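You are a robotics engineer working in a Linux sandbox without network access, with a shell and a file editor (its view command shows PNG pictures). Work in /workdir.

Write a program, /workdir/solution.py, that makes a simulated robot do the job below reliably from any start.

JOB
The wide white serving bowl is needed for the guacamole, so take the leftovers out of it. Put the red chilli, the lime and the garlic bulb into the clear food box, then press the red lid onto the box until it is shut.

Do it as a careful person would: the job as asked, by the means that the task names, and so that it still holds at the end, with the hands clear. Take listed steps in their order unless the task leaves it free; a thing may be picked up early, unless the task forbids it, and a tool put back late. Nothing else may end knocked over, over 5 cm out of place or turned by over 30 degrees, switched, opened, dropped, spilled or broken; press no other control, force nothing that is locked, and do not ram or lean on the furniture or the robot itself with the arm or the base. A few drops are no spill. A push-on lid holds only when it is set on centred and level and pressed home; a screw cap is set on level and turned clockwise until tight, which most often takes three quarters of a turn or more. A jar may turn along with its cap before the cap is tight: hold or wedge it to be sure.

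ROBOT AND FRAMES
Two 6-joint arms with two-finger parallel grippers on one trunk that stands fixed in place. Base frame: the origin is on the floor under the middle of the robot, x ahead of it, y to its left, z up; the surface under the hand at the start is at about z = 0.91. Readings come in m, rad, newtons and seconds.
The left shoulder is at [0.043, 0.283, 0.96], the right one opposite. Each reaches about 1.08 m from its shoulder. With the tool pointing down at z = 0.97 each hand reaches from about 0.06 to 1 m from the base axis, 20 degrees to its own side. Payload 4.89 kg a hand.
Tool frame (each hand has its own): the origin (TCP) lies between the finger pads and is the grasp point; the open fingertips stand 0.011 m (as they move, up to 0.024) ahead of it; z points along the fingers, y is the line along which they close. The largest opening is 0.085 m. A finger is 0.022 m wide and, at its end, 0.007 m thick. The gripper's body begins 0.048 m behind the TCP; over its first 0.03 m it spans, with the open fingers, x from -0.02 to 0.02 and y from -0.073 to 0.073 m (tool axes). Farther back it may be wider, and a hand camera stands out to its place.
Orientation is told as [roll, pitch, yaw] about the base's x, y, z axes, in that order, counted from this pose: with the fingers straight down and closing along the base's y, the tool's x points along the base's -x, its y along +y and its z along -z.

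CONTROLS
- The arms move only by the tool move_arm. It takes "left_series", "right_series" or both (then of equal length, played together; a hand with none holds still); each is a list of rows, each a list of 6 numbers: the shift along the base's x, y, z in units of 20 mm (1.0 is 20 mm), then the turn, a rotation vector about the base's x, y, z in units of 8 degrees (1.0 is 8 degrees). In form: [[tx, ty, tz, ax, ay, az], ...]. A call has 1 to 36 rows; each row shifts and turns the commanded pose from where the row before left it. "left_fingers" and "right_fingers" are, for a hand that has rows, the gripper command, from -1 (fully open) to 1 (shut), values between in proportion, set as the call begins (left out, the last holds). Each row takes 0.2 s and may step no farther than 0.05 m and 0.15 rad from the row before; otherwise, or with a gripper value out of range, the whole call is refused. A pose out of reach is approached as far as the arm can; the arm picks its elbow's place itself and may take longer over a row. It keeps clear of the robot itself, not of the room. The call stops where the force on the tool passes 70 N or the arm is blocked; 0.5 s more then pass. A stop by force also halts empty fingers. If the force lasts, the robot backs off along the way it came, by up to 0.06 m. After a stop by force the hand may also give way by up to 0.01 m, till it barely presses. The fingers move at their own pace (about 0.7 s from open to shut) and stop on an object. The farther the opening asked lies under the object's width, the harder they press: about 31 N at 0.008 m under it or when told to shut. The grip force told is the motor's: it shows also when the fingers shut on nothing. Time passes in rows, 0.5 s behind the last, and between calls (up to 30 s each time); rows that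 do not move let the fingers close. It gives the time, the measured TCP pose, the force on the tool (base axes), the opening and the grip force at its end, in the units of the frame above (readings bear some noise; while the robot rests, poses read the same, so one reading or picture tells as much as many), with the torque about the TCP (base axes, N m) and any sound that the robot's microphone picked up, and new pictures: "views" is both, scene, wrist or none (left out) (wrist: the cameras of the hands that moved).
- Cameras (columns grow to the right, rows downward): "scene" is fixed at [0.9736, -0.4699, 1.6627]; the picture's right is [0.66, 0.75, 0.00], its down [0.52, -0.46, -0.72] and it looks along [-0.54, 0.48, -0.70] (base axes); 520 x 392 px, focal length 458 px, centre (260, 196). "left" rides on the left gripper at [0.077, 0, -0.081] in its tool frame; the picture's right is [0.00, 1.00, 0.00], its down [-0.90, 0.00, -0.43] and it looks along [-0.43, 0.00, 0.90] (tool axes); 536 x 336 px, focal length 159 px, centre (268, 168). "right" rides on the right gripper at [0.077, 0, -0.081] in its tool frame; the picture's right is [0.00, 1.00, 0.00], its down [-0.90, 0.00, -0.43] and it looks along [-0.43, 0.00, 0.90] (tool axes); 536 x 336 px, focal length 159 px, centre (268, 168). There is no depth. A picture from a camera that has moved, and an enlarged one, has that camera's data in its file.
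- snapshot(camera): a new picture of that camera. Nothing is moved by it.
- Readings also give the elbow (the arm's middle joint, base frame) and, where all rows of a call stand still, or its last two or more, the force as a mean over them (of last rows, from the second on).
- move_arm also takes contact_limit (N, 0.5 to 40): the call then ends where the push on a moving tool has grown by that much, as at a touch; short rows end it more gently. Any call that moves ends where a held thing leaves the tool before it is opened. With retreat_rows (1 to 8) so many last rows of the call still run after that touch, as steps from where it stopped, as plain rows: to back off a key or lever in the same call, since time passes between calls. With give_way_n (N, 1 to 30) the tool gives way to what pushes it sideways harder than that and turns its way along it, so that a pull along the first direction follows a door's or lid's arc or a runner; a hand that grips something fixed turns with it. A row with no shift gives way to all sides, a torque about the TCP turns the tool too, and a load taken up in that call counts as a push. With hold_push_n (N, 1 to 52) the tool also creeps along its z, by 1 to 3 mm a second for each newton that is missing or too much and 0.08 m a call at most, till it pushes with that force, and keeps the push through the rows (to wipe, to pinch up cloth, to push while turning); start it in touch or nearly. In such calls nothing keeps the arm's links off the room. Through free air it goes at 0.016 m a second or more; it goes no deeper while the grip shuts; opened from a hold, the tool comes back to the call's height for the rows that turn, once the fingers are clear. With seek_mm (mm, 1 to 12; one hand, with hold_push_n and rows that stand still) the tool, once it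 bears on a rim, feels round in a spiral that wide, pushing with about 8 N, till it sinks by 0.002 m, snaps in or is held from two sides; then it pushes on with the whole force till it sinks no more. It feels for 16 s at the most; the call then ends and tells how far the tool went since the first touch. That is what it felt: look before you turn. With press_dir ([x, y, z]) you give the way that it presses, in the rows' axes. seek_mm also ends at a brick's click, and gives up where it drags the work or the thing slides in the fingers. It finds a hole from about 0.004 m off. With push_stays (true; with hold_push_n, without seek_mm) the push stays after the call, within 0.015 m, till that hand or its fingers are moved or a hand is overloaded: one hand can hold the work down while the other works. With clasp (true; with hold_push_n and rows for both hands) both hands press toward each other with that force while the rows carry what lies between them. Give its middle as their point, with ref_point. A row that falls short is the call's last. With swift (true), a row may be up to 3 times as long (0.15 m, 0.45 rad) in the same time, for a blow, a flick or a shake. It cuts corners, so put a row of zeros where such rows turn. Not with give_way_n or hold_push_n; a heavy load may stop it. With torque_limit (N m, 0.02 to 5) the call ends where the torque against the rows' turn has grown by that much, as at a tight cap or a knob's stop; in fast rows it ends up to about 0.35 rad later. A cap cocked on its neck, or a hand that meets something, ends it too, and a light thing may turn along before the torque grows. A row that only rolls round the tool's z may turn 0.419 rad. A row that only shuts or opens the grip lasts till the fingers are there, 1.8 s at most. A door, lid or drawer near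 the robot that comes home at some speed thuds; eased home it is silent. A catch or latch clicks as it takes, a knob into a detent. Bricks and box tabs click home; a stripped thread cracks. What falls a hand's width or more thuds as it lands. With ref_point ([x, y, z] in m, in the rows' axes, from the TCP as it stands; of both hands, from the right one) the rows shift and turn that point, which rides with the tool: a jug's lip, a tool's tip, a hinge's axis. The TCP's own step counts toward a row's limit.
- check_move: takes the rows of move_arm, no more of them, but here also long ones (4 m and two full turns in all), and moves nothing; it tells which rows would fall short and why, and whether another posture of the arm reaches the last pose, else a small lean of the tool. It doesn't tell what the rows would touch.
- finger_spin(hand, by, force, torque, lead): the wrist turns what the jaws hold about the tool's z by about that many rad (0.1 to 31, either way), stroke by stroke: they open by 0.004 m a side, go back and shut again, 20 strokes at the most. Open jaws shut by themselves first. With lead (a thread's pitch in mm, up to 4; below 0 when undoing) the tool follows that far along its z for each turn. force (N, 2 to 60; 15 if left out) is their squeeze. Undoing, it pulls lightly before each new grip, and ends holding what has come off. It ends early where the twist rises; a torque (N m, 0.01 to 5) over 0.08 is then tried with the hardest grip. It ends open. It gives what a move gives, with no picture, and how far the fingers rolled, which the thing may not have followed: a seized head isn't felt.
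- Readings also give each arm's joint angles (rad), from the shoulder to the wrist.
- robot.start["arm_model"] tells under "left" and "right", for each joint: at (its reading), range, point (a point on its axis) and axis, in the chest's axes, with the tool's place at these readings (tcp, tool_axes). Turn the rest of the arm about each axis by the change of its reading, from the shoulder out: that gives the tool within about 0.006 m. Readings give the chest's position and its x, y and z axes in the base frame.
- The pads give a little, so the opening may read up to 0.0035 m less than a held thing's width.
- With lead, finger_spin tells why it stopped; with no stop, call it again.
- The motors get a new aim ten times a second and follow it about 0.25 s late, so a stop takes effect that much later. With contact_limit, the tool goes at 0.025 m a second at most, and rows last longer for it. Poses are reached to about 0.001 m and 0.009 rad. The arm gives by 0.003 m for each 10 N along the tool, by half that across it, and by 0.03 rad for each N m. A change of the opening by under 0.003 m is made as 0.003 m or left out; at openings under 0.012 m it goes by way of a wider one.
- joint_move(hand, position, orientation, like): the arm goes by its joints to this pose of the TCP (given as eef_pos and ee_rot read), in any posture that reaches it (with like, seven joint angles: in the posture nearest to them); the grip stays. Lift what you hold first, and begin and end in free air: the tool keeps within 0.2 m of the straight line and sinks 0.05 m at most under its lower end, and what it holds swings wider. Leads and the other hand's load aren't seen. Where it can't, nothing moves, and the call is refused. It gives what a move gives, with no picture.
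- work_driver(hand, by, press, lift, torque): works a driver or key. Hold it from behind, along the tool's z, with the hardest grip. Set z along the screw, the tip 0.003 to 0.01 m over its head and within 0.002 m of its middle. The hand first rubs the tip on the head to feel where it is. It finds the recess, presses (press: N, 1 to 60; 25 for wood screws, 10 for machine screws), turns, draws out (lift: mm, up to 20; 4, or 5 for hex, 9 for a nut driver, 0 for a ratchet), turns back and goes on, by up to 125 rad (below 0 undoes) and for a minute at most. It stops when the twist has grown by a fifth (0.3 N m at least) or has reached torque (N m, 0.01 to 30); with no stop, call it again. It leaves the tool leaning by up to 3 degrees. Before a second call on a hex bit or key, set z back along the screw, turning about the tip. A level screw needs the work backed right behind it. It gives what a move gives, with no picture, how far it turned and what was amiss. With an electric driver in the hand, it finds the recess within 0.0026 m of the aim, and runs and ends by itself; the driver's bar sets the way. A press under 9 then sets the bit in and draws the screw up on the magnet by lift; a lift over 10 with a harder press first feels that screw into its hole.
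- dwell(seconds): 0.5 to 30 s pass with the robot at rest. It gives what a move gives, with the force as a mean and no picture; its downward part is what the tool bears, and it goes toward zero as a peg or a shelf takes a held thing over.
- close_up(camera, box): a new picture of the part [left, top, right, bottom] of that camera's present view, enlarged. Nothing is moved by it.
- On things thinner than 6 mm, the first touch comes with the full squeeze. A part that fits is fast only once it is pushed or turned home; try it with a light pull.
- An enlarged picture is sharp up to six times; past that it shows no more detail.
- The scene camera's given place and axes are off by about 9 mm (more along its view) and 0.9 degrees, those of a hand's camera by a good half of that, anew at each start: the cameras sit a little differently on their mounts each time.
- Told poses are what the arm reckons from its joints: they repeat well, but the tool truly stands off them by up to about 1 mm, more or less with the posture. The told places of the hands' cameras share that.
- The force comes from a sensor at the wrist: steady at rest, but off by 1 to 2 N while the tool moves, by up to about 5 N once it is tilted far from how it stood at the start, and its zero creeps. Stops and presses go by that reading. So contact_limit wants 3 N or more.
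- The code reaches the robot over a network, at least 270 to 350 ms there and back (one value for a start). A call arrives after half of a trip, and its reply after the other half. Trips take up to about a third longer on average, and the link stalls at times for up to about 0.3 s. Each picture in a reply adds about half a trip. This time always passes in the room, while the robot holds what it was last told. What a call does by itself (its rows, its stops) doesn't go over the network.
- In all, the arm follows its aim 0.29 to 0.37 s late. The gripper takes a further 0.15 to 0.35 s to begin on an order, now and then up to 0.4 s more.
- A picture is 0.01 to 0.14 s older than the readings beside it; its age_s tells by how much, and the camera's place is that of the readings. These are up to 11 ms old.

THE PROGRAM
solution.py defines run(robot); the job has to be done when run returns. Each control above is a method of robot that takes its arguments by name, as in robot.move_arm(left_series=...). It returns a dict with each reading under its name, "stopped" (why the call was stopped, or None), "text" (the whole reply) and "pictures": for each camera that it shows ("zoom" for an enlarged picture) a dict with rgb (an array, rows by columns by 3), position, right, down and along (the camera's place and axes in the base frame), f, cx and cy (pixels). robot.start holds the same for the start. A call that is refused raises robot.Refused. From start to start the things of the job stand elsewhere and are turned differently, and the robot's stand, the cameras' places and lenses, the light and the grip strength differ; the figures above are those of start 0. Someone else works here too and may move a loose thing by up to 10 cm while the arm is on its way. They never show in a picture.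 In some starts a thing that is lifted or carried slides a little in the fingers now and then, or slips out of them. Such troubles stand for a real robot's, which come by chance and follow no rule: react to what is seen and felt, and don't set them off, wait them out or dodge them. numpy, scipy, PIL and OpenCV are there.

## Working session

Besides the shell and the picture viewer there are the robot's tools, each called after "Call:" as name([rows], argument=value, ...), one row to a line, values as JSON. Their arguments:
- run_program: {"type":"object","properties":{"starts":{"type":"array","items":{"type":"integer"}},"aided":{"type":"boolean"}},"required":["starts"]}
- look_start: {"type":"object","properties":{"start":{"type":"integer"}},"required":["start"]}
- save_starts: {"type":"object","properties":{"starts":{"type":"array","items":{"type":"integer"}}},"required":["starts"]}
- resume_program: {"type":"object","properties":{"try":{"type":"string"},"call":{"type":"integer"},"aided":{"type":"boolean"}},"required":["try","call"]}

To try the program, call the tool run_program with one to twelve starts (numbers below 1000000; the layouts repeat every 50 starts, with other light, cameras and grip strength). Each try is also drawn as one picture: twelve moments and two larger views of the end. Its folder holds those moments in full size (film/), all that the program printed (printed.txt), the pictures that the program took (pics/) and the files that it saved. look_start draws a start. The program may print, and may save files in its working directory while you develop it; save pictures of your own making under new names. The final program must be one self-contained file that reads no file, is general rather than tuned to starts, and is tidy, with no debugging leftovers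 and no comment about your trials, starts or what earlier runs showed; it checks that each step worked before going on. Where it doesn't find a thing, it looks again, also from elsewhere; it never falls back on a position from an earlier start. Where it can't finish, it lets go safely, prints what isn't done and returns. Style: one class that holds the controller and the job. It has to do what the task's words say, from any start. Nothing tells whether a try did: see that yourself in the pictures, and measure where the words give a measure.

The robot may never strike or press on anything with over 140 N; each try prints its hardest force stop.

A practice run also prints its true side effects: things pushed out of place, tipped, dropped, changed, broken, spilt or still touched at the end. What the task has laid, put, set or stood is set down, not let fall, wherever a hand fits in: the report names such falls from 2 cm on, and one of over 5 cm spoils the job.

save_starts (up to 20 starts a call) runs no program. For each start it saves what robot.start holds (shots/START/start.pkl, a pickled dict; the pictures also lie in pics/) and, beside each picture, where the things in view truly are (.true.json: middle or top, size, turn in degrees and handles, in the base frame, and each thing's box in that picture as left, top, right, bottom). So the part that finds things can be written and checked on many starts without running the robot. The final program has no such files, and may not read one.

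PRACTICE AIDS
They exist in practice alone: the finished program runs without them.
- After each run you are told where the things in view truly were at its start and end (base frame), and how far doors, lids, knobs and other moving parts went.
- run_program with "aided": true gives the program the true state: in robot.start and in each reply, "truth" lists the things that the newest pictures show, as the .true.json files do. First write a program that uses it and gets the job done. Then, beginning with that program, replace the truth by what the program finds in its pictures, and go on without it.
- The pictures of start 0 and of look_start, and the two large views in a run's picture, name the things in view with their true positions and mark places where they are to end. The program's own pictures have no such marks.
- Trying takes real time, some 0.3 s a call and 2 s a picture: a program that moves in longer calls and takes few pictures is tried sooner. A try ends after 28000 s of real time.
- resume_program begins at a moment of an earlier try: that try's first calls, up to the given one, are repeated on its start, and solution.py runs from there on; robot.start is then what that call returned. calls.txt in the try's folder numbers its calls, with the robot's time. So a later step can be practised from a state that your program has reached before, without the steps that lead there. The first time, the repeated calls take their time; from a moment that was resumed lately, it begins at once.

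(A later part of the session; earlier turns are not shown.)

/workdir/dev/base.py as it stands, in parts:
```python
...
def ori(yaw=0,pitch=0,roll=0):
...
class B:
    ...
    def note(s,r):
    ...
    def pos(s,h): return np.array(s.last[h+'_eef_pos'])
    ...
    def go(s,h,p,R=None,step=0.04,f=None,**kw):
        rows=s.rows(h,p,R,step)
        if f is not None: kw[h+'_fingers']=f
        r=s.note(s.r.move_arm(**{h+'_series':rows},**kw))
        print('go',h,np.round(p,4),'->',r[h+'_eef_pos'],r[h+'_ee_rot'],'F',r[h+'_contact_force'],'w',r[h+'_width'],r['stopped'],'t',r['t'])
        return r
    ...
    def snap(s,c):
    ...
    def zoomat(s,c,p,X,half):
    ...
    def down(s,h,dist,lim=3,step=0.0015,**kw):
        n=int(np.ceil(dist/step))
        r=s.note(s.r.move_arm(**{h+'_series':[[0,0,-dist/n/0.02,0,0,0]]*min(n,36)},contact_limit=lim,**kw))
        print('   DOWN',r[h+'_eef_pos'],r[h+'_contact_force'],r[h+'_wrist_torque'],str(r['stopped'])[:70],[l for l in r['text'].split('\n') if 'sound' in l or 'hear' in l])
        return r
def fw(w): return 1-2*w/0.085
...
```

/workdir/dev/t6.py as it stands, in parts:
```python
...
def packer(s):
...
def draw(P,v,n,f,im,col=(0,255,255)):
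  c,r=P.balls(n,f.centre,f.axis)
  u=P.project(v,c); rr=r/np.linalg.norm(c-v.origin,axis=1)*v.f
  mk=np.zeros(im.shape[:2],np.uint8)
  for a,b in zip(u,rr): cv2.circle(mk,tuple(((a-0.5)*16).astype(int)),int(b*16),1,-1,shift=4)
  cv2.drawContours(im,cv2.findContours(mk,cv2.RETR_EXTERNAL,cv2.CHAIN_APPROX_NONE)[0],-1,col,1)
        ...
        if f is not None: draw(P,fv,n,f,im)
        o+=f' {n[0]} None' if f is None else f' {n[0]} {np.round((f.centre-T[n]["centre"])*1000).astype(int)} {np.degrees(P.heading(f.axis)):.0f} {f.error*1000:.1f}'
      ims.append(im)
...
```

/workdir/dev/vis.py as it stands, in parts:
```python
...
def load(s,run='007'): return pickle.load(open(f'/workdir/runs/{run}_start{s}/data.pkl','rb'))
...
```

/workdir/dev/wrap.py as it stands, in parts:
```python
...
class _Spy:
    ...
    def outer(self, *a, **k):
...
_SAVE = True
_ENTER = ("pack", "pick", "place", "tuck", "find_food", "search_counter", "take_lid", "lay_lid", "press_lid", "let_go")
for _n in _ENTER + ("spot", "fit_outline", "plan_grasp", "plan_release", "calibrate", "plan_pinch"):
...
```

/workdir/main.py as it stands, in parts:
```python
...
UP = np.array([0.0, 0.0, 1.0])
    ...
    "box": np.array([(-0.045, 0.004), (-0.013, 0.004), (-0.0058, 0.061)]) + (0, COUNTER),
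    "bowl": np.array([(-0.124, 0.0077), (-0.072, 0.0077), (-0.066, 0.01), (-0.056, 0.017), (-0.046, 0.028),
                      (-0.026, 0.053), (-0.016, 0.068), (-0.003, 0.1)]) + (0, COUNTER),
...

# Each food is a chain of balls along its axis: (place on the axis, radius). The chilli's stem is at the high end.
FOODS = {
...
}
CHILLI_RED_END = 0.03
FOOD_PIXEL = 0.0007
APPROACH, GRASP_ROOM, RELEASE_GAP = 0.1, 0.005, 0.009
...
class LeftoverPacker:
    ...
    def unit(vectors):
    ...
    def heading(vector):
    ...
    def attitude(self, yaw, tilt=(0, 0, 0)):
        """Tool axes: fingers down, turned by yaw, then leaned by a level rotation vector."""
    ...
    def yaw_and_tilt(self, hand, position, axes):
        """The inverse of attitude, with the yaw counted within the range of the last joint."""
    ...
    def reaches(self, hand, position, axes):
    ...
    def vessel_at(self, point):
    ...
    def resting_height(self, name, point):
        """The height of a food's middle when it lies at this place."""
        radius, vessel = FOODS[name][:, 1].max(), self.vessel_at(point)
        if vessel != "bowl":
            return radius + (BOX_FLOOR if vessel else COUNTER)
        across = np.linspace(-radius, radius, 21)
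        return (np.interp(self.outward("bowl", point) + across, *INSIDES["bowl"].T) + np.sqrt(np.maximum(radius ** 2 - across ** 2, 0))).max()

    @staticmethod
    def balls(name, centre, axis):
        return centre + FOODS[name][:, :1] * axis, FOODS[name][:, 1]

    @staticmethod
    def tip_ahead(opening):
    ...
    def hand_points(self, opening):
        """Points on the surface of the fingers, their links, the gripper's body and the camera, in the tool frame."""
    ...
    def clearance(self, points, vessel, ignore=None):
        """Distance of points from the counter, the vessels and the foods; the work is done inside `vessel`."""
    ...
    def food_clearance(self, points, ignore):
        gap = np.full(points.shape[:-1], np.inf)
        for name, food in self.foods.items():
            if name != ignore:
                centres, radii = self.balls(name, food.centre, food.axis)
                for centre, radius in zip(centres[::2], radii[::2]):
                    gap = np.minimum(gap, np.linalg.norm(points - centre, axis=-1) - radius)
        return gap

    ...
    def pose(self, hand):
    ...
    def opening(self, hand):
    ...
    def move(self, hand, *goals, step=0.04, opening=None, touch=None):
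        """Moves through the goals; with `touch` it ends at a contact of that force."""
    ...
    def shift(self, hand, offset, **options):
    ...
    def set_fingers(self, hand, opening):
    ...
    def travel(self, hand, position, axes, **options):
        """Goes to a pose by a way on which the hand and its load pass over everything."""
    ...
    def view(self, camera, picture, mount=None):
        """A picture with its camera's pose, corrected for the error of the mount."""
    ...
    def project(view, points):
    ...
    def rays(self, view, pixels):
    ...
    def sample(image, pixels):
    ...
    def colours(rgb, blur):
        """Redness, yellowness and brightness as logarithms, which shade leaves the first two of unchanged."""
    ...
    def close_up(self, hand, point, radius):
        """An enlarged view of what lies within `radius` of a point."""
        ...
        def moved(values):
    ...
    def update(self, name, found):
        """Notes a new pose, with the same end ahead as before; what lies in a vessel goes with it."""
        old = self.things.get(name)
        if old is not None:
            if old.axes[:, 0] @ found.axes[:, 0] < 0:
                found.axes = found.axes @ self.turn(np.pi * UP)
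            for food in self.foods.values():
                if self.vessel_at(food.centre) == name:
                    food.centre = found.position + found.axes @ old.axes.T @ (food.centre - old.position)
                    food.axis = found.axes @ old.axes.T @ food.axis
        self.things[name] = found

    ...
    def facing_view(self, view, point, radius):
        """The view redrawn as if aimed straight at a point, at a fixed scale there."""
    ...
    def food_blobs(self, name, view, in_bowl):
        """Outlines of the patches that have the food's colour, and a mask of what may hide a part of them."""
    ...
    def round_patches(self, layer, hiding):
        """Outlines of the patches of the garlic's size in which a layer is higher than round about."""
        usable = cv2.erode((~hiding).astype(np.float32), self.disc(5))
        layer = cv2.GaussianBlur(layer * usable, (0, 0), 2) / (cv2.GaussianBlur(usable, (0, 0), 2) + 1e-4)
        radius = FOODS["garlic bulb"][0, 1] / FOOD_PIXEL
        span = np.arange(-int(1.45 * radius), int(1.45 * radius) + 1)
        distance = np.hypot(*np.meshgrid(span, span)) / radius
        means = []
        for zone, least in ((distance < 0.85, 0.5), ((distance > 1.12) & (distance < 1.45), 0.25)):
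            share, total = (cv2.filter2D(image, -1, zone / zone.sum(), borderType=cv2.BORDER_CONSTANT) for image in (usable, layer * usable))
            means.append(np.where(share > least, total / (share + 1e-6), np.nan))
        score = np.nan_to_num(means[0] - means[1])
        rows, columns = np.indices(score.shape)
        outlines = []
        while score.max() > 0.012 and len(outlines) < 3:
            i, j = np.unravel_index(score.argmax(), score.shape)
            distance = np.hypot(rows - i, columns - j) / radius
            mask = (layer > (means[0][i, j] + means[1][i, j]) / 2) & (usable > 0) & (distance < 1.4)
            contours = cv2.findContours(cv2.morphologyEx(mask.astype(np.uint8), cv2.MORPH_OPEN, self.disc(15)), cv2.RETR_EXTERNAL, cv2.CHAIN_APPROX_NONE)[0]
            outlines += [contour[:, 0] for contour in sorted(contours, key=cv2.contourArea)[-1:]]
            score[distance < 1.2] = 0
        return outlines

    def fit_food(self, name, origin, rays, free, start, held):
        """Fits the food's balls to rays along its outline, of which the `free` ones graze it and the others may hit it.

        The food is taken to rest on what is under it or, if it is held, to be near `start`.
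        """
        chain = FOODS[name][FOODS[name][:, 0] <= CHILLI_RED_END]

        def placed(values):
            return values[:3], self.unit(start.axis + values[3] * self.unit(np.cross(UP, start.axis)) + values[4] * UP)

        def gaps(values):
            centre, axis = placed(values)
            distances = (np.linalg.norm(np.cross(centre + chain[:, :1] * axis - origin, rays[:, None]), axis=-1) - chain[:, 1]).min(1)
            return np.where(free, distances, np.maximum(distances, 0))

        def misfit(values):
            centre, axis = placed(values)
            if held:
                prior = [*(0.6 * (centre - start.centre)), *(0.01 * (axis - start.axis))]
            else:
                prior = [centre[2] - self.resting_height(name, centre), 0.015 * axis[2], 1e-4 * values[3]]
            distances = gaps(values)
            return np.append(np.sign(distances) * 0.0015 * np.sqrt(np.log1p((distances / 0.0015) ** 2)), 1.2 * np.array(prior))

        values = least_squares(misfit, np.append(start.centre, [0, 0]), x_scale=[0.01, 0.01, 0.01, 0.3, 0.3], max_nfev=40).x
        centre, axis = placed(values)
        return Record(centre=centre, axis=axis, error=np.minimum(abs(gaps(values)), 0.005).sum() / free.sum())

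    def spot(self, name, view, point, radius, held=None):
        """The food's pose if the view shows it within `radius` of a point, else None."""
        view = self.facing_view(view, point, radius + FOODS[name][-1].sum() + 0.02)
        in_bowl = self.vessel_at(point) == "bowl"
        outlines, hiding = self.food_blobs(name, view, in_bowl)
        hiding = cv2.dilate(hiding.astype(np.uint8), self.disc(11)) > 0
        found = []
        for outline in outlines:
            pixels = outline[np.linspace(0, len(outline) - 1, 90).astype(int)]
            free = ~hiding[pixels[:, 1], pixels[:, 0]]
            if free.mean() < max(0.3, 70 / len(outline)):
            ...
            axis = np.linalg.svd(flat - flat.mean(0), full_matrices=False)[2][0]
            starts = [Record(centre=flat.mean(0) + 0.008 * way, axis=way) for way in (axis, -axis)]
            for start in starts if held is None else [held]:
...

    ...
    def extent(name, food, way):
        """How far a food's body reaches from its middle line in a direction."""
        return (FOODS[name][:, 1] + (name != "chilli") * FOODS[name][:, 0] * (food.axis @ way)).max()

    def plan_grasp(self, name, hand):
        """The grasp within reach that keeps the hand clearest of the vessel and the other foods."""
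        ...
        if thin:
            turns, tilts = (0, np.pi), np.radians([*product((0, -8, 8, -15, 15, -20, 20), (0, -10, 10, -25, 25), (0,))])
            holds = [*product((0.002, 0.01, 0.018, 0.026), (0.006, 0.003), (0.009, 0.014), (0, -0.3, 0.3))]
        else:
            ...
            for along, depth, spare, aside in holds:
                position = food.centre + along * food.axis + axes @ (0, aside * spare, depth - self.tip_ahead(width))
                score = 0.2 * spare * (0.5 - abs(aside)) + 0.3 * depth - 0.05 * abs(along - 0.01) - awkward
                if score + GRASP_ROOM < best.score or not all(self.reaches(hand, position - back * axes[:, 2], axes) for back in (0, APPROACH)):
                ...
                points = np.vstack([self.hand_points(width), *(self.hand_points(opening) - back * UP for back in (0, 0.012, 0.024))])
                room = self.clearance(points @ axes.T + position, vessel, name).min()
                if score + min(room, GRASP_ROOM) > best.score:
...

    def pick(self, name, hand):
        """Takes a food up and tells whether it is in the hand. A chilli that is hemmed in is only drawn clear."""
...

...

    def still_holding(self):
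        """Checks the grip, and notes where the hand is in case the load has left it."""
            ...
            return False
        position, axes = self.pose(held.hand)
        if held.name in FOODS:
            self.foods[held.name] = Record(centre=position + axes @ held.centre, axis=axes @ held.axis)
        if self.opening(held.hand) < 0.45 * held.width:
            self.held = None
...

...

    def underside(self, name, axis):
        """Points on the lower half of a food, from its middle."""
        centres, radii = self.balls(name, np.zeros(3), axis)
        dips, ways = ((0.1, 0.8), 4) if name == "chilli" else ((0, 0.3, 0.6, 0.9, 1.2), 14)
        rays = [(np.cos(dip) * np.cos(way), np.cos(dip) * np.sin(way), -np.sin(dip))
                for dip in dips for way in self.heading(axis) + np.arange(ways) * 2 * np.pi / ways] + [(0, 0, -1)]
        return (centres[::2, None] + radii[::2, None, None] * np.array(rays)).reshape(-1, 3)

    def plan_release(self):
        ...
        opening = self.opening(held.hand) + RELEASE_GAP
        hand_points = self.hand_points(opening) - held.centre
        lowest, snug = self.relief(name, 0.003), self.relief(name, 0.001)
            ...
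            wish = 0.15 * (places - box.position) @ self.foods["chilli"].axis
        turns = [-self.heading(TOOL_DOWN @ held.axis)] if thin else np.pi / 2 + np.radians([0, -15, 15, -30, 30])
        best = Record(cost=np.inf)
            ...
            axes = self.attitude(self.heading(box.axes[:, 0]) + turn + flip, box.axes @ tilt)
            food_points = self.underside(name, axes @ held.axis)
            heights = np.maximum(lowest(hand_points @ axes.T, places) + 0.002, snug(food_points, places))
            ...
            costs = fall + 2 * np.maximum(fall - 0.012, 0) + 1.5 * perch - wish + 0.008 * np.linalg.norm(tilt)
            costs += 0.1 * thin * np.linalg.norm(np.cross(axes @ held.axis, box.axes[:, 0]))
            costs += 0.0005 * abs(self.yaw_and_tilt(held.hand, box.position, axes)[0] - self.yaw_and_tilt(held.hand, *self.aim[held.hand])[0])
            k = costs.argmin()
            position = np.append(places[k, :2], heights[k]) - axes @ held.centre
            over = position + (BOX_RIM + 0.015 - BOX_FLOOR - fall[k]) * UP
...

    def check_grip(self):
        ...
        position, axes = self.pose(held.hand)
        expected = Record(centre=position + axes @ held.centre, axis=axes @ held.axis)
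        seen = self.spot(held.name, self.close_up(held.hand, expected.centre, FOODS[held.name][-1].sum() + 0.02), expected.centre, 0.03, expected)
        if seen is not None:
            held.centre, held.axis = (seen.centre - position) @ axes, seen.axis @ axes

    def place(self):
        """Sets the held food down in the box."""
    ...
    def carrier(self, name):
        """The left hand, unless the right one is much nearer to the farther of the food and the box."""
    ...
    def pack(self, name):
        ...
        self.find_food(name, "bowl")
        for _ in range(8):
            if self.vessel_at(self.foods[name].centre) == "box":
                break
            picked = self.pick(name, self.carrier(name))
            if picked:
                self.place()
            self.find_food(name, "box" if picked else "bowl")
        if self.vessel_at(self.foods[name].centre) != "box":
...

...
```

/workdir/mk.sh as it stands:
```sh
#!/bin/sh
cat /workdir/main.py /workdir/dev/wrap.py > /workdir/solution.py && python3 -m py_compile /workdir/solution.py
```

Call:
resume_program(try="010_start0", call=12, aided=true)

```text
start 0: the program ran to its end; ended at 70 s after 28 calls; force stops 0; side effects: none; picture: runs/012_start0/film.png
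truly, at the start (base frame, m): chilli middle [0.694, 0.204, 0.928], turned -108.0 degrees; food box middle [0.652, -0.096, 0.94], turned 95.0 degrees; lime middle [0.665, 0.227, 0.941], turned -34.0 degrees; garlic bulb middle [0.645, 0.183, 0.948], turned -41.0 degrees; lid middle [0.63, -0.341, 0.918], turned -90.0 degrees; serving bowl middle [0.69, 0.2, 0.96], turned -90.0 degrees; black phone middle [0.828, -0.254, 0.914], turned -85.0 degrees
truly, at the end (base frame, m): chilli middle [0.704, 0.191, 0.927], turned -90.0 degrees; food box middle [0.652, -0.096, 0.94], turned 95.0 degrees; lime middle [0.664, 0.229, 0.942], turned -40.0 degrees; garlic bulb middle [0.645, 0.183, 0.948], turned -39.0 degrees; serving bowl middle [0.69, 0.2, 0.96], turned -90.0 degrees; third worktop cupboard drawer middle [0.635, 0.11, 0.761], slid to 0.0 (shut 0.0, open 0.34); dab of avocado pulp middle [0.972, 0.124, 0.938], turned -90.0 degrees; potato masher middle [0.71, 0.57, 0.94], turned -90.0 degrees; scored avocado cube middle [0.955, -0.011, 0.95], turned 103.0 degrees; blue glass mixing bowl middle [1.057, 0.131, 0.964], turned -90.0 degrees; scored avocado cube middle [0.944, -0.036, 0.951], turned 103.0 degrees; scored avocado cube middle [0.975, -0.03, 0.95], turned 103.0 degrees; scored avocado cube middle [0.942, -0.059, 0.953], turned 103.0 degrees; big avocado half middle [0.964, -0.053, 0.955], turned 103.0 degrees; lid middle [0.63, -0.341, 0.918], turned -90.0 degrees
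truly, parts that move: third worktop cupboard drawer slides from 0 (shut) to 340 (open) mm: 0 at the start, 0 to 0 on the way, 0 at the end
   DOWN [0.6905, 0.1817, 0.961] [0.7, 0.5, 0.0] [-0.07, 0.1, 0.05] stopped in row 15 (left hand): the force on the tool changed by as muc []
TIP 0.02 [0.6864 0.183  0.9368] [[0.694, 0.203, 0.927], -108.0, 14, [0.914, 0.941]]
   TRUE chilli [0.704, 0.191, 0.927] -91.0 104 [0.908, 0.946]
   DOWN [0.6962, 0.2, 0.9623] [0.8, -0.5, 0.2] [0.07, 0.11, 0.02] stopped in row 14 (left hand): the force on the tool changed by as muc []
TIP 0.0 [0.6921 0.2013 0.9381] [[0.704, 0.191, 0.927], -91.0, 104, [0.908, 0.946]]
   TRUE chilli [0.704, 0.191, 0.927] -91.0 104 [0.908, 0.946]
   DOWN [0.6846, 0.1625, 0.9428] [0.5, 0.2, 1.0] [-0.02, 0.1, 0.03] stopped in row 34 (left hand): the force on the tool changed by as muc []
TIP 0.04 [0.6805 0.1638 0.9186] [[0.704, 0.191, 0.926], -90.0, 104, [0.907, 0.945]]
   TRUE chilli [0.704, 0.191, 0.927] -90.0 104 [0.907, 0.946]
   DOWN [0.7141, 0.2418, 0.9487] [1.1, 0.2, 1.3] [-0.03, 0.15, 0.03] stopped in row 29 (left hand): the force on the tool changed by as muc []
TIP -0.045 [0.71   0.2431 0.9245] [[0.704, 0.191, 0.927], -90.0, 104, [0.907, 0.946]]
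   TRUE chilli [0.704, 0.191, 0.927] -90.0 104 [0.907, 0.946]
```

```bash
cd /workdir && python3 - <<'EOF'
import cv2,glob,numpy as np,pickle
D=pickle.load(open('runs/012_start0/d.pkl','rb'))
ims=[cv2.convertScaleAbs(D[k]['rgb'][...,::-1],alpha=1.6) for k in ('v0','v1','v2')]
ims=[cv2.resize(i[:,110:430],None,fx=1.6,fy=1.6) for i in ims]
cv2.imwrite('/workdir/v/a.png',np.hstack(ims))
EOF
```

```text
(no output)
```

View /workdir/v/a.png

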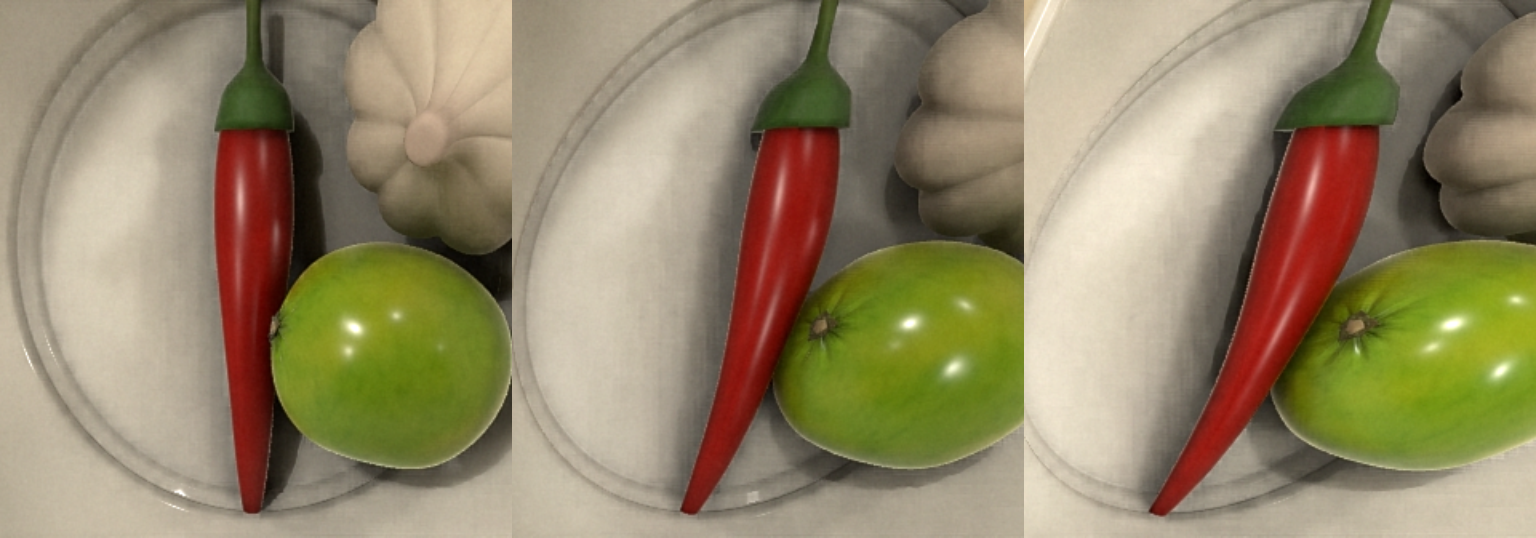

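```bash
cd /workdir/dev && cat > t10.py <<'EOF'
from t6 import *
from scipy.optimize import least_squares
P,_=packer(0); D=pickle.load(open('../runs/012_start0/d.pkl','rb'))
c=np.array([0.694,0.204,0.928]); h=np.radians(-108); a=np.array([np.cos(h),np.sin(h),0]); n=np.array([-np.sin(h),np.cos(h),0])
vs=[P.view('left',D[k]) for k in ('v0','v1','v2')]
for s in np.arange(-0.05,0.058,0.008):
  L=[]
  for v in vs:
    o=v.origin-c; o2=np.array([o@n,o[2]]); d=-o2/np.linalg.norm(o2); p=np.array([-d[1],d[0]])
    t=np.arange(-0.025,0.025,0.0001); pts=c+s*a+np.outer(t*p[0],n)+np.outer(t*p[1],[0,0,1])
    red,yel,br=P.colours(v.rgb,0.6); g=0.5*(yel-P.tone['left'].yellow)-0.75*(red-P.tone['left'].red)
    lay=(red-P.tone['left'].red-0.4) if s<0.034 else g+0.02
    mk=P.sample(lay,P.project(v,pts)[None])[0]>0
    if mk.any(): L.append((p,t[mk].min(),t[mk].max()))
  A=np.array([l[0] for l in L]); mid=np.array([(l[1]+l[2])/2 for l in L])
  print(round(s,3),'centre',np.round(np.linalg.lstsq(A,mid,rcond=None)[0]*1000,1),'widths',[round((l[2]-l[1])*1000,1) for l in L])
EOF
python3 t10.py
```

```text
-0.05 centre [-0.5 -3.6] widths [np.float64(4.5), np.float64(4.5), np.float64(4.2)]
-0.042 centre [-0.6 -0.8] widths [np.float64(7.0), np.float64(6.6), np.float64(6.1)]
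-0.034 centre [-0.6  1.5] widths [np.float64(8.6), np.float64(8.1), np.float64(7.5)]
-0.026 centre [-0.7  3.2] widths [np.float64(10.2), np.float64(9.4), np.float64(8.9)]
-0.018 centre [-0.5  5. ] widths [np.float64(10.8), np.float64(11.2), np.float64(10.0)]
-0.01 centre [0.2 6.5] widths [np.float64(10.9), np.float64(12.0), np.float64(11.2)]
-0.002 centre [-0.2  6.3] widths [np.float64(13.2), np.float64(13.6), np.float64(12.7)]
0.006 centre [-1.1  5.1] widths [np.float64(16.5), np.float64(15.3), np.float64(14.3)]
0.014 centre [-1.3  4.3] widths [np.float64(17.6), np.float64(16.4), np.float64(15.3)]
0.022 centre [-1.3  3.1] widths [np.float64(17.6), np.float64(16.3), np.float64(15.2)]
0.03 centre [-1.4  1.4] widths [np.float64(16.3), np.float64(15.1), np.float64(14.1)]
0.038 centre [-1.8 -1.5] widths [np.float64(16.9), np.float64(17.3), np.float64(17.6)]
0.046 centre [-1.5 -1.1] widths [np.float64(7.0), np.float64(6.6), np.float64(6.7)]
0.054 centre [-1.4 -1.2] widths [np.float64(2.9), np.float64(2.9), np.float64(3.0)]
```

```bash
cd /workdir && python3 - <<'EOF'
s=open('main.py').read()
def rep(a,b,n=1):
    global s
    assert s.count(a)>=1,a
    assert n==0 or s.count(a)==n,(a,s.count(a))
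    s=s.replace(a,b)
a=s.index('# Each food is a chain'); b=s.index('CHILLI_RED_END =')
s=s[:a]+'''# Each food is a chain of balls: (place along its axis, bow to the side, radius). The chilli's stem is at the high end.
CHILLI = np.array([(-0.06, -0.008, 0.0012), (-0.042, -0.001, 0.0033), (-0.026, 0.0032, 0.0048), (-0.008, 0.006, 0.0065),
                   (0.014, 0.0043, 0.0081), (0.028, 0.0015, 0.0078), (0.036, -0.0015, 0.0085), (0.048, -0.001, 0.002), (0.06, -0.001, 0.0015)])
FOODS = {
    "chilli": np.column_stack([np.interp(np.linspace(-0.06, 0.06, 31), CHILLI[:, 0], column) for column in CHILLI.T]),
    "lime": np.array([(-0.008, 0, 0.0208), (-0.004, 0, 0.0232), (0, 0, 0.024), (0.004, 0, 0.0232), (0.008, 0, 0.0208)]),
    "garlic bulb": np.array([(0, 0, 0.026)]),
}
RADIUS = {name: chain[:, 2].max() for name, chain in FOODS.items()}
HALF_LENGTH = {name: chain[-1, 0] + chain[-1, 2] for name, chain in FOODS.items()}
'''+s[b:]
rep("(-0.072, 0.0077), (-0.066, 0.01), (-0.056, 0.017), (-0.046, 0.028),","(-0.074, 0.0077), (-0.065, 0.0125), (-0.056, 0.019), (-0.046, 0.029),")
rep('FOODS[name][:, 1].max()','RADIUS[name]',0)
rep('FOODS["garlic bulb"][0, 1]','RADIUS["garlic bulb"]')
rep('FOODS[name][-1].sum()','HALF_LENGTH[name]')
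rep('FOODS[held.name][-1].sum()','HALF_LENGTH[held.name]')
rep('''    def balls(name, centre, axis):
        return centre + FOODS[name][:, :1] * axis, FOODS[name][:, 1]
''','''    def balls(name, food):
        return food.centre + FOODS[name][:, :2] @ [food.axis, food.bow], FOODS[name][:, 2]

    @staticmethod
    def carried(food, position, axes):
        """A food's pose, given in a frame, in the base frame."""
        return Record(centre=position + axes @ food.centre, axis=axes @ food.axis, bow=axes @ food.bow)

    @staticmethod
    def within(food, position, axes):
        """The inverse of carried."""
        return Record(centre=(food.centre - position) @ axes, axis=food.axis @ axes, bow=food.bow @ axes)
''')
rep('self.balls(name, food.centre, food.axis)','self.balls(name, food)',0)
rep('''            for food in self.foods.values():
                if self.vessel_at(food.centre) == name:
                    food.centre = found.position + found.axes @ old.axes.T @ (food.centre - old.position)
                    food.axis = found.axes @ old.axes.T @ food.axis
''','''            for key, food in self.foods.items():
                if self.vessel_at(food.centre) == name:
                    self.foods[key] = self.carried(self.within(food, old.position, old.axes), found.position, found.axes)
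''')
a=s.index('        chain = FOODS[name][FOODS[name][:, 0] <= CHILLI_RED_END]'); b=s.index('    def spot(self')
s=s[:a]+'''        shown = FOODS[name][:, 0] <= CHILLI_RED_END
        side = self.unit(np.cross(UP, start.axis))

        def placed(values):
            return Record(centre=values[:3], axis=self.unit(start.axis + values[3] * side + values[4] * UP), bow=start.bow + values[5] * side)

        def gaps(food):
            centres, radii = self.balls(name, food)
            distances = (np.linalg.norm(np.cross(centres[shown] - origin, rays[:, None]), axis=-1) - radii[shown]).min(1)
            return np.where(free, distances, np.maximum(distances, 0))

        def misfit(values):
            food = placed(values)
            if held:
                prior = [*(0.6 * (food.centre - start.centre)), *(0.01 * (food.axis - start.axis))]
            else:
                prior = [food.centre[2] - self.resting_height(name, food.centre), 0.025 * food.axis[2], 1e-4 * values[3]]
            prior += [0.0005 * values[5], 0.02 * max(0, np.linalg.norm(food.bow) - 1.1)]
            distances = gaps(food)
            return np.append(np.sign(distances) * 0.0015 * np.sqrt(np.log1p((distances / 0.0015) ** 2)), 1.2 * np.array(prior))

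        food = placed(least_squares(misfit, np.append(start.centre, [0, 0, 0]), x_scale=[0.01, 0.01, 0.01, 0.3, 0.3, 1], max_nfev=40).x)
        food.error = np.minimum(abs(gaps(food)), 0.005).sum() / free.sum()
        return food

'''+s[b:]
rep("starts = [Record(centre=flat.mean(0) + 0.008 * way, axis=way) for way in (axis, -axis)]","starts = [Record(centre=flat.mean(0) + 0.008 * way, axis=way, bow=np.zeros(3)) for way in (axis, -axis)]")
rep('''        return (FOODS[name][:, 1] + (name != "chilli") * FOODS[name][:, 0] * (food.axis @ way)).max()''','''        return (FOODS[name][:, 2] + (name != "chilli") * FOODS[name][:, 0] * (food.axis @ way)).max()

    @staticmethod
    def point_on(name, food, along):
        return food.centre + along * food.axis + np.interp(along, *FOODS[name].T[:2]) * food.bow''')
rep('''product((0, -8, 8, -15, 15, -20, 20), (0, -10, 10, -25, 25), (0,))''','''product((0, -7, 7, -15, 15, -25, 25), (0, -10, 10, -25, 25), (0,))''')
rep('''holds = [*product((0.002, 0.01, 0.018, 0.026), (0.006, 0.003), (0.009, 0.014), (0, -0.3, 0.3))]''','''holds = [*product((0.004, 0.012, 0.02, 0.028), (0.0065, 0.0045), (0.01, 0.016), (0, -0.25, 0.25))]''')
rep('''position = food.centre + along * food.axis + axes @ (0, aside''','''position = self.point_on(name, food, along) + axes @ (0, aside''')
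rep('''score = 0.2 * spare * (0.5 - abs(aside)) + 0.3 * depth - 0.05 * abs(along - 0.01) - awkward''','''score = 0.25 * spare * (0.5 - abs(aside)) + 0.8 * depth - 0.08 * abs(along - 0.014) - awkward''')
rep('''room = self.clearance(points @ axes.T + position, vessel, name).min()''','''room = self.clearance(points @ axes.T + position + 0.003 * UP, vessel, name).min()''')
a=s.index('    def pick(self, name, hand):'); b=s.index('    def still_holding(self):')
s=s[:a]+'''    def approach(self, name, hand, position, axes, opening):
        """Goes down to a pose at a food, after a last look; tells how far short a touch stopped it, or None if the food has moved."""
        food, back = self.foods[name], APPROACH * axes[:, 2]
        self.travel(hand, position - back, axes, opening=opening)
        seen = self.spot(name, self.close_up(hand, food.centre, 0.08), food.centre, 0.012)
        if seen is None:
            return None
        trim = (seen.centre - food.centre) * (0.5, 0.5, 0)
        food.centre, position = food.centre + trim, position + trim
        if self.move(hand, (position - back, axes), (position - back / 6, axes), step=0.005, touch=5):
            self.move(hand, (position, axes), step=0.0015, touch=3)
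        return (position - self.pose(hand)[0]) @ axes[:, 2]

    def pick(self, name, hand, grasp):
        """Takes a food up; tells whether it is in the hand."""
        short = self.approach(name, hand, grasp.position, grasp.axes, grasp.opening)
        if short is None:
            return False
        if short < (0.0035 if name == "chilli" else 0.005):
            self.set_fingers(hand, 0)
            if -0.011 < self.opening(hand) - grasp.width < 0.009:
                self.held = Record(name=name, hand=hand, width=self.opening(hand), pose=self.within(self.foods[name], *self.pose(hand)))
            else:
                self.set_fingers(hand, grasp.opening)
        self.shift(hand, -APPROACH * grasp.axes[:, 2], step=0.012)
        return self.still_holding()

    def roll_clear(self, name, hand):
        """Rolls the chilli under the shut fingertips, away from the foods beside it or toward the middle of the bowl."""
        food = self.foods[name]
        point, side = self.point_on(name, food, 0.018), self.unit(np.cross(UP, food.axis))
        level = np.append(point[:2], point[2] + 0.008)
        way = max((side, -side), key=lambda way: np.minimum(self.clearance(level + np.outer((0.015, 0.03), way) + 0.02 * UP, self.vessel_at(point), name), 0.02).sum())
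        now = self.yaw_and_tilt(hand, *self.aim[hand])[0]
        poses = [self.attitude(self.heading(food.axis) + flip, lean * np.cross(UP, way)) for lean in (0.15, 0, -0.25) for flip in (0, np.pi)]
        poses = [(point - self.tip_ahead(0) * axes[:, 2], axes) for axes in poses]
        poses = [pose for pose in poses if self.reaches(hand, pose[0] - APPROACH * pose[1][:, 2], pose[1])][:2]
        if poses:
            position, axes = min(poses, key=lambda pose: abs(self.yaw_and_tilt(hand, *pose)[0] - now))
            short = self.approach(name, hand, position, axes, 0)
            if short is not None:
                if short < 0.016:
                    self.shift(hand, 0.022 * way - 0.001 * UP, step=0.002, touch=6)
                self.shift(hand, APPROACH * UP, step=0.012)

'''+s[b:]
rep('''        position, axes = self.pose(held.hand)
        if held.name in FOODS:
            self.foods[held.name] = Record(centre=position + axes @ held.centre, axis=axes @ held.axis)
''','''        if held.name in FOODS:
            self.foods[held.name] = self.carried(held.pose, *self.pose(held.hand))
''')
rep('''    def underside(self, name, axis):
        """Points on the lower half of a food, from its middle."""
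        centres, radii = self.balls(name, np.zeros(3), axis)''','''    def underside(self, name, food):
        """Points on the lower half of a food, from its middle."""
        centres, radii = self.balls(name, food)''')
rep("for way in self.heading(axis) + np.arange(ways)","for way in self.heading(food.axis) + np.arange(ways)")
rep("return (centres[::2, None] + radii[::2, None, None] * np.array(rays)).reshape(-1, 3)","return (centres[::2, None] + radii[::2, None, None] * np.array(rays)).reshape(-1, 3) - food.centre")
rep("self.hand_points(opening) - held.centre","self.hand_points(opening) - held.pose.centre")
rep("TOOL_DOWN @ held.axis","TOOL_DOWN @ held.pose.axis")
rep("food_points = self.underside(name, axes @ held.axis)","food_points = self.underside(name, self.carried(held.pose, 0, axes))")
rep("np.cross(axes @ held.axis, box.axes[:, 0])","np.cross(axes @ held.pose.axis, box.axes[:, 0])")
rep("- axes @ held.centre","- axes @ held.pose.centre")
rep("expected = Record(centre=position + axes @ held.centre, axis=axes @ held.axis)","expected = self.carried(held.pose, position, axes)")
rep("held.centre, held.axis = (seen.centre - position) @ axes, seen.axis @ axes","held.pose = self.within(seen, position, axes)")
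rep('''        for _ in range(8):
            if self.vessel_at(self.foods[name].centre) == "box":
                break
            picked = self.pick(name, self.carrier(name))
            if picked:
                self.place()
''','''        for attempt in range(10):
            if self.vessel_at(self.foods[name].centre) == "box":
                break
            hand, picked = self.carrier(name), False
            grasp = self.plan_grasp(name, hand)
            if name == "chilli" and grasp.room < 0.001 and attempt % 3 < 2:
                self.roll_clear(name, hand)
            else:
                picked = self.pick(name, hand, grasp)
            if picked:
                self.place()
''')
open('main.py','w').write(s)
EOF
sed -i 's/"let_go")/"let_go", "roll_clear")/' dev/wrap.py; ./mk.sh; cd dev; sed -i 's/P.balls(n,f.centre,f.axis)/P.balls(n,f)/' t6.py; cat > t11.py <<'EOF'
from t6 import *
import glob
# refit the dumped spot calls of runs; args: name, out, runs...
name=sys.argv[1]; ims=[]
for run in sys.argv[3:]:
  tone,mount,dump=pickle.load(open(run+'/dump.pkl','rb')); P,_=packer(0); P.tone=tone; P.mount=mount
  for fn,a,k,out,n,things,truth in dump:
    if fn!='spot' or a[0]!=name: continue
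    P.things=things; a=list(a)
    f=P.spot(*a,**k); fv=P.facing_view(a[1],a[2] if f is None else f.centre,0.075); im=cv2.convertScaleAbs(fv.rgb,alpha=1.3)
    for b in P.food_blobs(name,fv,P.vessel_at(a[2])=='bowl')[0]: im[b[:,1],b[:,0]]=(255,0,255)
    if f is not None: draw(P,fv,name,f,im)
    t='' if f is None else f'{f.error*1000:.1f} '+('' if name not in truth else str(np.round((f.centre-truth[name][0])*1000).astype(int)))
    cv2.putText(im,f'{run.split("/")[-1][:3]}#{n} {t}',(2,12),0,0.42,(255,255,0),1); ims.append(im[:214,:214])
st=int(sys.argv[2]); ims=ims[::st][:28]; ims+=[ims[0]*0]*(-len(ims)%7)
cv2.imwrite('/workdir/v/a.png',np.vstack([np.hstack(ims[i:i+7]) for i in range(0,len(ims),7)])[...,::-1])
EOF
python3 t11.py chilli 3 ../runs/009_start0 ../runs/010_start0
```

```text
(no output)
```

View /workdir/v/a.png

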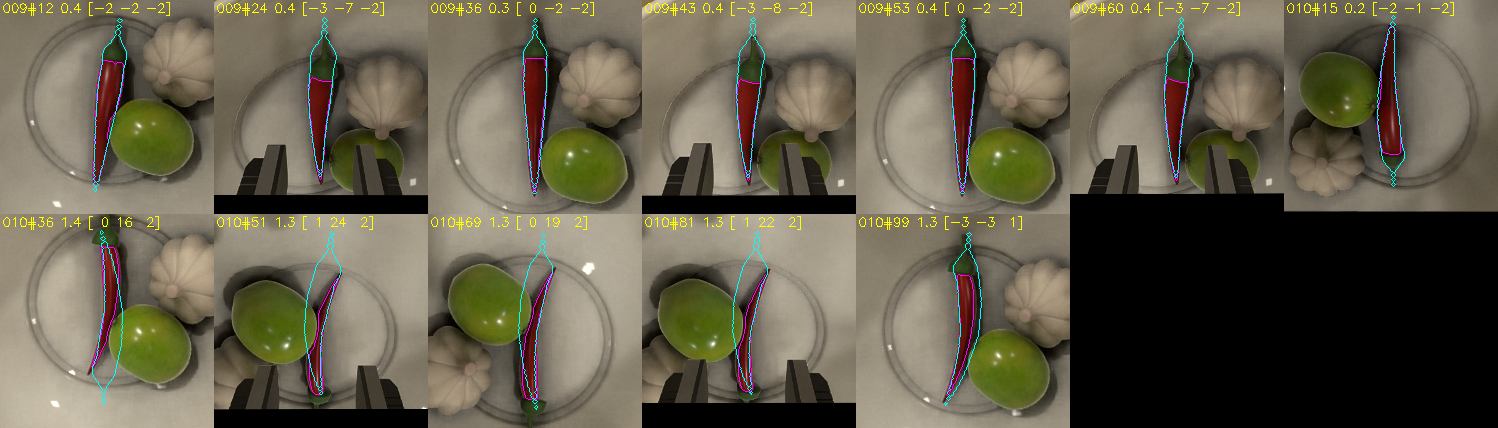

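Call:
run_program(starts=[0], aided=true)

```text
start 0: the program crashed; ended at 263 s after 102 calls; force stops 0; side effects: none; picture: runs/013_start0/film.png
truly, at the start (base frame, m): chilli middle [0.694, 0.204, 0.928], turned -108.0 degrees; food box middle [0.652, -0.096, 0.94], turned 95.0 degrees; lime middle [0.665, 0.227, 0.941], turned -34.0 degrees; garlic bulb middle [0.645, 0.183, 0.948], turned -41.0 degrees; lid middle [0.63, -0.341, 0.918], turned -90.0 degrees; serving bowl middle [0.69, 0.2, 0.96], turned -90.0 degrees; black phone middle [0.828, -0.254, 0.914], turned -85.0 degrees
truly, at the end (base frame, m): chilli middle [0.69, 0.198, 0.931], turned -114.0 degrees; food box middle [0.652, -0.096, 0.94], turned 95.0 degrees; lime middle [0.661, 0.226, 0.942], turned -39.0 degrees; garlic bulb middle [0.645, 0.183, 0.948], turned -40.0 degrees; serving bowl middle [0.69, 0.2, 0.96], turned -90.0 degrees; third worktop cupboard drawer middle [0.635, 0.11, 0.761], slid to 0.0 (shut 0.0, open 0.34); dab of avocado pulp middle [0.972, 0.124, 0.938], turned -90.0 degrees; scored avocado cube middle [0.955, -0.011, 0.95], turned 103.0 degrees; scored avocado cube middle [0.944, -0.036, 0.951], turned 103.0 degrees; scored avocado cube middle [0.942, -0.059, 0.953], turned 103.0 degrees; scored avocado cube middle [0.975, -0.03, 0.95], turned 103.0 degrees; scored avocado cube middle [0.947, -0.08, 0.956], turned 103.0 degrees; scored avocado cube middle [0.965, -0.056, 0.95], turned 103.0 degrees; big avocado half middle [0.964, -0.053, 0.955], turned 103.0 degrees; lid middle [0.63, -0.341, 0.918], turned -90.0 degrees; scored avocado cube middle [0.988, -0.053, 0.953], turned 103.0 degrees
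truly, parts that move: third worktop cupboard drawer slides from 0 (shut) to 340 (open) mm: 0 at the start, 0 to 0 on the way, 0 at the end
sim time 261.9 calls 102
Traceback (most recent call last):
  File "solution.py", line 1100, in run
    packer.run()
    ~~~~~~~~~~^^
  File "solution.py", line 1039, in run
    self.pack(name)
    ~~~~~~~~~^^^^^^
  File "solution.py", line 1086, in outer
    out = inner(self, *a, **k)
  File "solution.py", line 1008, in pack
    raise RuntimeError(f"the {name} could not be moved")
RuntimeError: the chilli could not be moved
```

```bash
cd /workdir && cat > lg.sh <<'EOF'
#!/bin/sh
# lg.sh run from-pattern nlines
sed -n "/$2/,\$p" runs/$1*/log.txt | grep -v "${4:-spot lime\|spot garlic\|fit_outline\|find_food}" | sed 's/: the force on the tool chan.*/ TOUCH/; s/ (left hand)//; s/ (right hand)//; s/stopped in //; s/^ *//' | cut -c1-200 | head -$3
EOF
chmod +x lg.sh; ./lg.sh 013 plan_grasp 42
```

```text
= plan_grasp chilli -> {score=-0.0018 position=[0.6928, 0.18, 0.9432] axes=R(h=71.1,z=[-0.4, 0.14, -0.91]) opening=0.0270 width=0.0170 room=-0.0029}
> roll_clear (chilli,left) #12
#13 t=28.1 r rows=11 [0.4203, -0.5604, 1.1897] [0.002, -0.006, 0.002] w=0.0851 F=[0.2, 0.5, 0.4]  
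#14 t=30.9 l rows=5 [0.7024, 0.1777, 1.0488] [0.148, -0.003, 1.239] w=0.0 F=[0.8, 1.0, 0.4]  
= spot chilli -> {centre=[0.6916, 0.2014, 0.9266] axis=[-0.3221, -0.9466, 0.0146] bow=[-0.0387, 0.0123, 0.0] error=0.0010}
#16 t=36.0 l rows=18 [0.6907, 0.1817, 0.967] [0.148, -0.003, 1.239] w=0.0 F=[0.8, 0.0, 0.3]  
TRUE chilli ([0.694, 0.202, 0.927], -107.0, 14)
#17 t=38.4 l rows=12 [0.6897, 0.1821, 0.9614] [0.148, -0.003, 1.241] w=0.0 F=[0.6, 0.3, 0.3] row 8: the force on the tt 
TRUE chilli ([0.689, 0.201, 0.929], -114.0, 10)
TRUE lime ([0.663, 0.226, 0.941], -38.0, 2)
TRUE garlic bulb ([0.645, 0.183, 0.948], -40.0, 41)
#18 t=40.2 l rows=12 [0.6945, 0.1806, 0.9609] [0.146, -0.003, 1.239] w=0.0 F=[1.4, -0.2, 0.0] row 5: the force on the tt 
TRUE chilli ([0.688, 0.199, 0.931], -114.0, 7)
TRUE lime ([0.663, 0.226, 0.941], -38.0, 1)
#19 t=43.0 l rows=9 [0.6937, 0.1804, 1.0608] [0.146, -0.003, 1.239] w=0.0 F=[0.5, -0.1, -0.2]  
= roll_clear chilli -> None
#20 t=45.0 l rows=5 [0.7096, 0.2541, 1.1077] [0.002, 0.003, 1.239] w=0.0 F=[0.4, 0.3, -0.9]  
= spot chilli -> {centre=[0.6872, 0.1985, 0.9265] axis=[-0.4166, -0.9091, -0.0045] bow=[0.278, -0.121, 0.0] error=0.0003}
= plan_grasp chilli -> {score=-0.0054 position=[0.6878, 0.1851, 0.9444] axes=R(h=-114.6,z=[-0.11, 0.05, -0.99]) opening=0.0270 width=0.0170 room=-0.0075}
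> roll_clear (chilli,left) #22
#23 t=53.2 l rows=5 [0.6965, 0.173, 1.049] [0.146, -0.002, 1.145] w=0.0 F=[1.0, 0.8, 0.3]  
= spot chilli -> {centre=[0.6865, 0.1978, 0.9267] axis=[-0.4269, -0.904, 0.0205] bow=[0.1936, -0.0861, 0.0] error=0.0015}
#25 t=58.5 l rows=18 [0.6846, 0.1787, 0.9676] [0.146, 0.0, 1.145] w=0.0 F=[0.6, 0.4, 0.8]  
TRUE chilli ([0.688, 0.199, 0.931], -114.0, 6)
#26 t=60.4 l rows=12 [0.6841, 0.1786, 0.9648] [0.146, 0.0, 1.145] w=0.0 F=[0.8, -0.6, 1.1] row 5: the force on the tt 
TRUE chilli ([0.689, 0.199, 0.931], -114.0, 10)
#27 t=63.7 l rows=12 [0.7044, 0.1687, 0.9634] [0.146, 0.0, 1.145] w=0.0 F=[0.6, 0.5, 0.0]  
#28 t=66.5 l rows=9 [0.7041, 0.1689, 1.0634] [0.146, 0.0, 1.145] w=0.0 F=[0.4, -0.5, -0.1]  
= roll_clear chilli -> None
#29 t=68.5 l rows=5 [0.7143, 0.2511, 1.1078] [0.0, 0.0, 1.141] w=0.0 F=[0.3, -0.2, -0.6]  
= spot chilli -> {centre=[0.6872, 0.1975, 0.9264] axis=[-0.4234, -0.9059, -0.0059] bow=[0.3504, -0.152, 0.0] error=0.0003}
= plan_grasp chilli -> {score=-0.0040 position=[0.6907, 0.1827, 0.943] axes=R(h=64.9,z=[-0.38, 0.18, -0.91]) opening=0.0270 width=0.0170 room=-0.0053}
> pick (chilli,left,{score=-0.0040 position=[0.6907, 0.1827, 0.943] axes=R(h=64.9,z=[-0.38, 0.18, -0.91]) opening=0.0270 width=0.0170 room=-0.0053}) #31
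#32 t=81.8 l rows=28 [0.7277, 0.1624, 1.0345] [-0.439, 0.002, -2.013] w=0.0268 F=[1.1, -0.2, 0.1]  
= spot chilli -> {centre=[0.6851, 0.1984, 0.9272] axis=[-0.3789, -0.9245, 0.0411] bow=[-0.1034, 0.0473, 0.0] error=0.0004}
#34 t=86.9 l rows=18 [0.6948, 0.1782, 0.9598] [-0.436, 0.002, -2.012] w=0.0268 F=[0.2, -0.3, 0.1]  
TRUE lime ([0.664, 0.227, 0.941], -39.0, 2)
#35 t=88.7 l rows=12 [0.6932, 0.1785, 0.9569] [-0.436, 0.002, -2.01] w=0.0268 F=[0.8, 0.0, 0.3] row 5: the force on the tt 
TRUE lime ([0.664, 0.226, 0.941], -39.0, 1)
#36 t=91.5 l rows=9 [0.7322, 0.1606, 1.0477] [-0.435, 0.002, -2.012] w=0.0268 F=[-0.1, -0.3, -0.1]  
= pick chilli -> False
#37 t=94.1 l rows=8 [0.6666, 0.1472, 1.1086] [0.004, -0.004, -2.012] w=0.0268 F=[1.0, 0.3, -0.5]  
```

```bash
cd /workdir && cat dev/base.py > solution.py && cat >> solution.py <<'EOF'
def run(robot):
    b=B(robot); b.last=robot.dwell(seconds=0.5)
    def T(): t=b.truth['chilli']; return np.array(t['centre']),np.radians(t['yaw'])
    def show(x): print(x,b.pos('left'),b.last['left_width'],b.last['left_finger_force'],b.last['left_contact_force'],[b.truth['chilli'][k] for k in ('centre','yaw','tilt','foot_top_z')])
    b.go('left',b.pos('left')+[0,0,0.06]); b.snap('left')
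    for k,s in enumerate((0.015,0.036,0.0,-0.025)):
        c,h=T(); a=np.array([np.cos(h),np.sin(h),0]); R=ori(yaw=h+np.pi)
        p=c+s*a; p[2]=0.9177+0.002+0.0242
        b.go('left',p+[0,0,0.06],R,f=fw(0.034)); 
        z=b.snap('left'); b.zoomat('left',z,c,120)
        b.go('left',p+[0,0,0.012],R,step=0.01); b.down('left',0.012,3,0.001); show('low')
        for w in (0.022,0.018,0.015,0.012):
            b.note(robot.move_arm(left_series=[[0]*6]*2,left_fingers=fw(w))); show(w)
        b.note(robot.move_arm(left_series=[[0]*6]*2,left_fingers=1)); show('shut')
        b.go('left',p+[0,0,0.015],step=0.004); show('up'); z=b.snap('left'); b.zoomat('left',z,c+[0,0,0.015],160)
        b.go('left',p+[0,0,0.001],step=0.004)
        b.note(robot.move_arm(left_series=[[0]*6]*2,left_fingers=fw(0.03)))
        b.go('left',p+[0,0,0.06],step=0.01); b.snap('left'); show('free')
        if k==1: break
EOF
sed -i "s/^        print('go'/        if 0: print('go'/; s/^        print('   DOWN'/        if 0: print('   DOWN'/" solution.py
```

```text
(no output)
```

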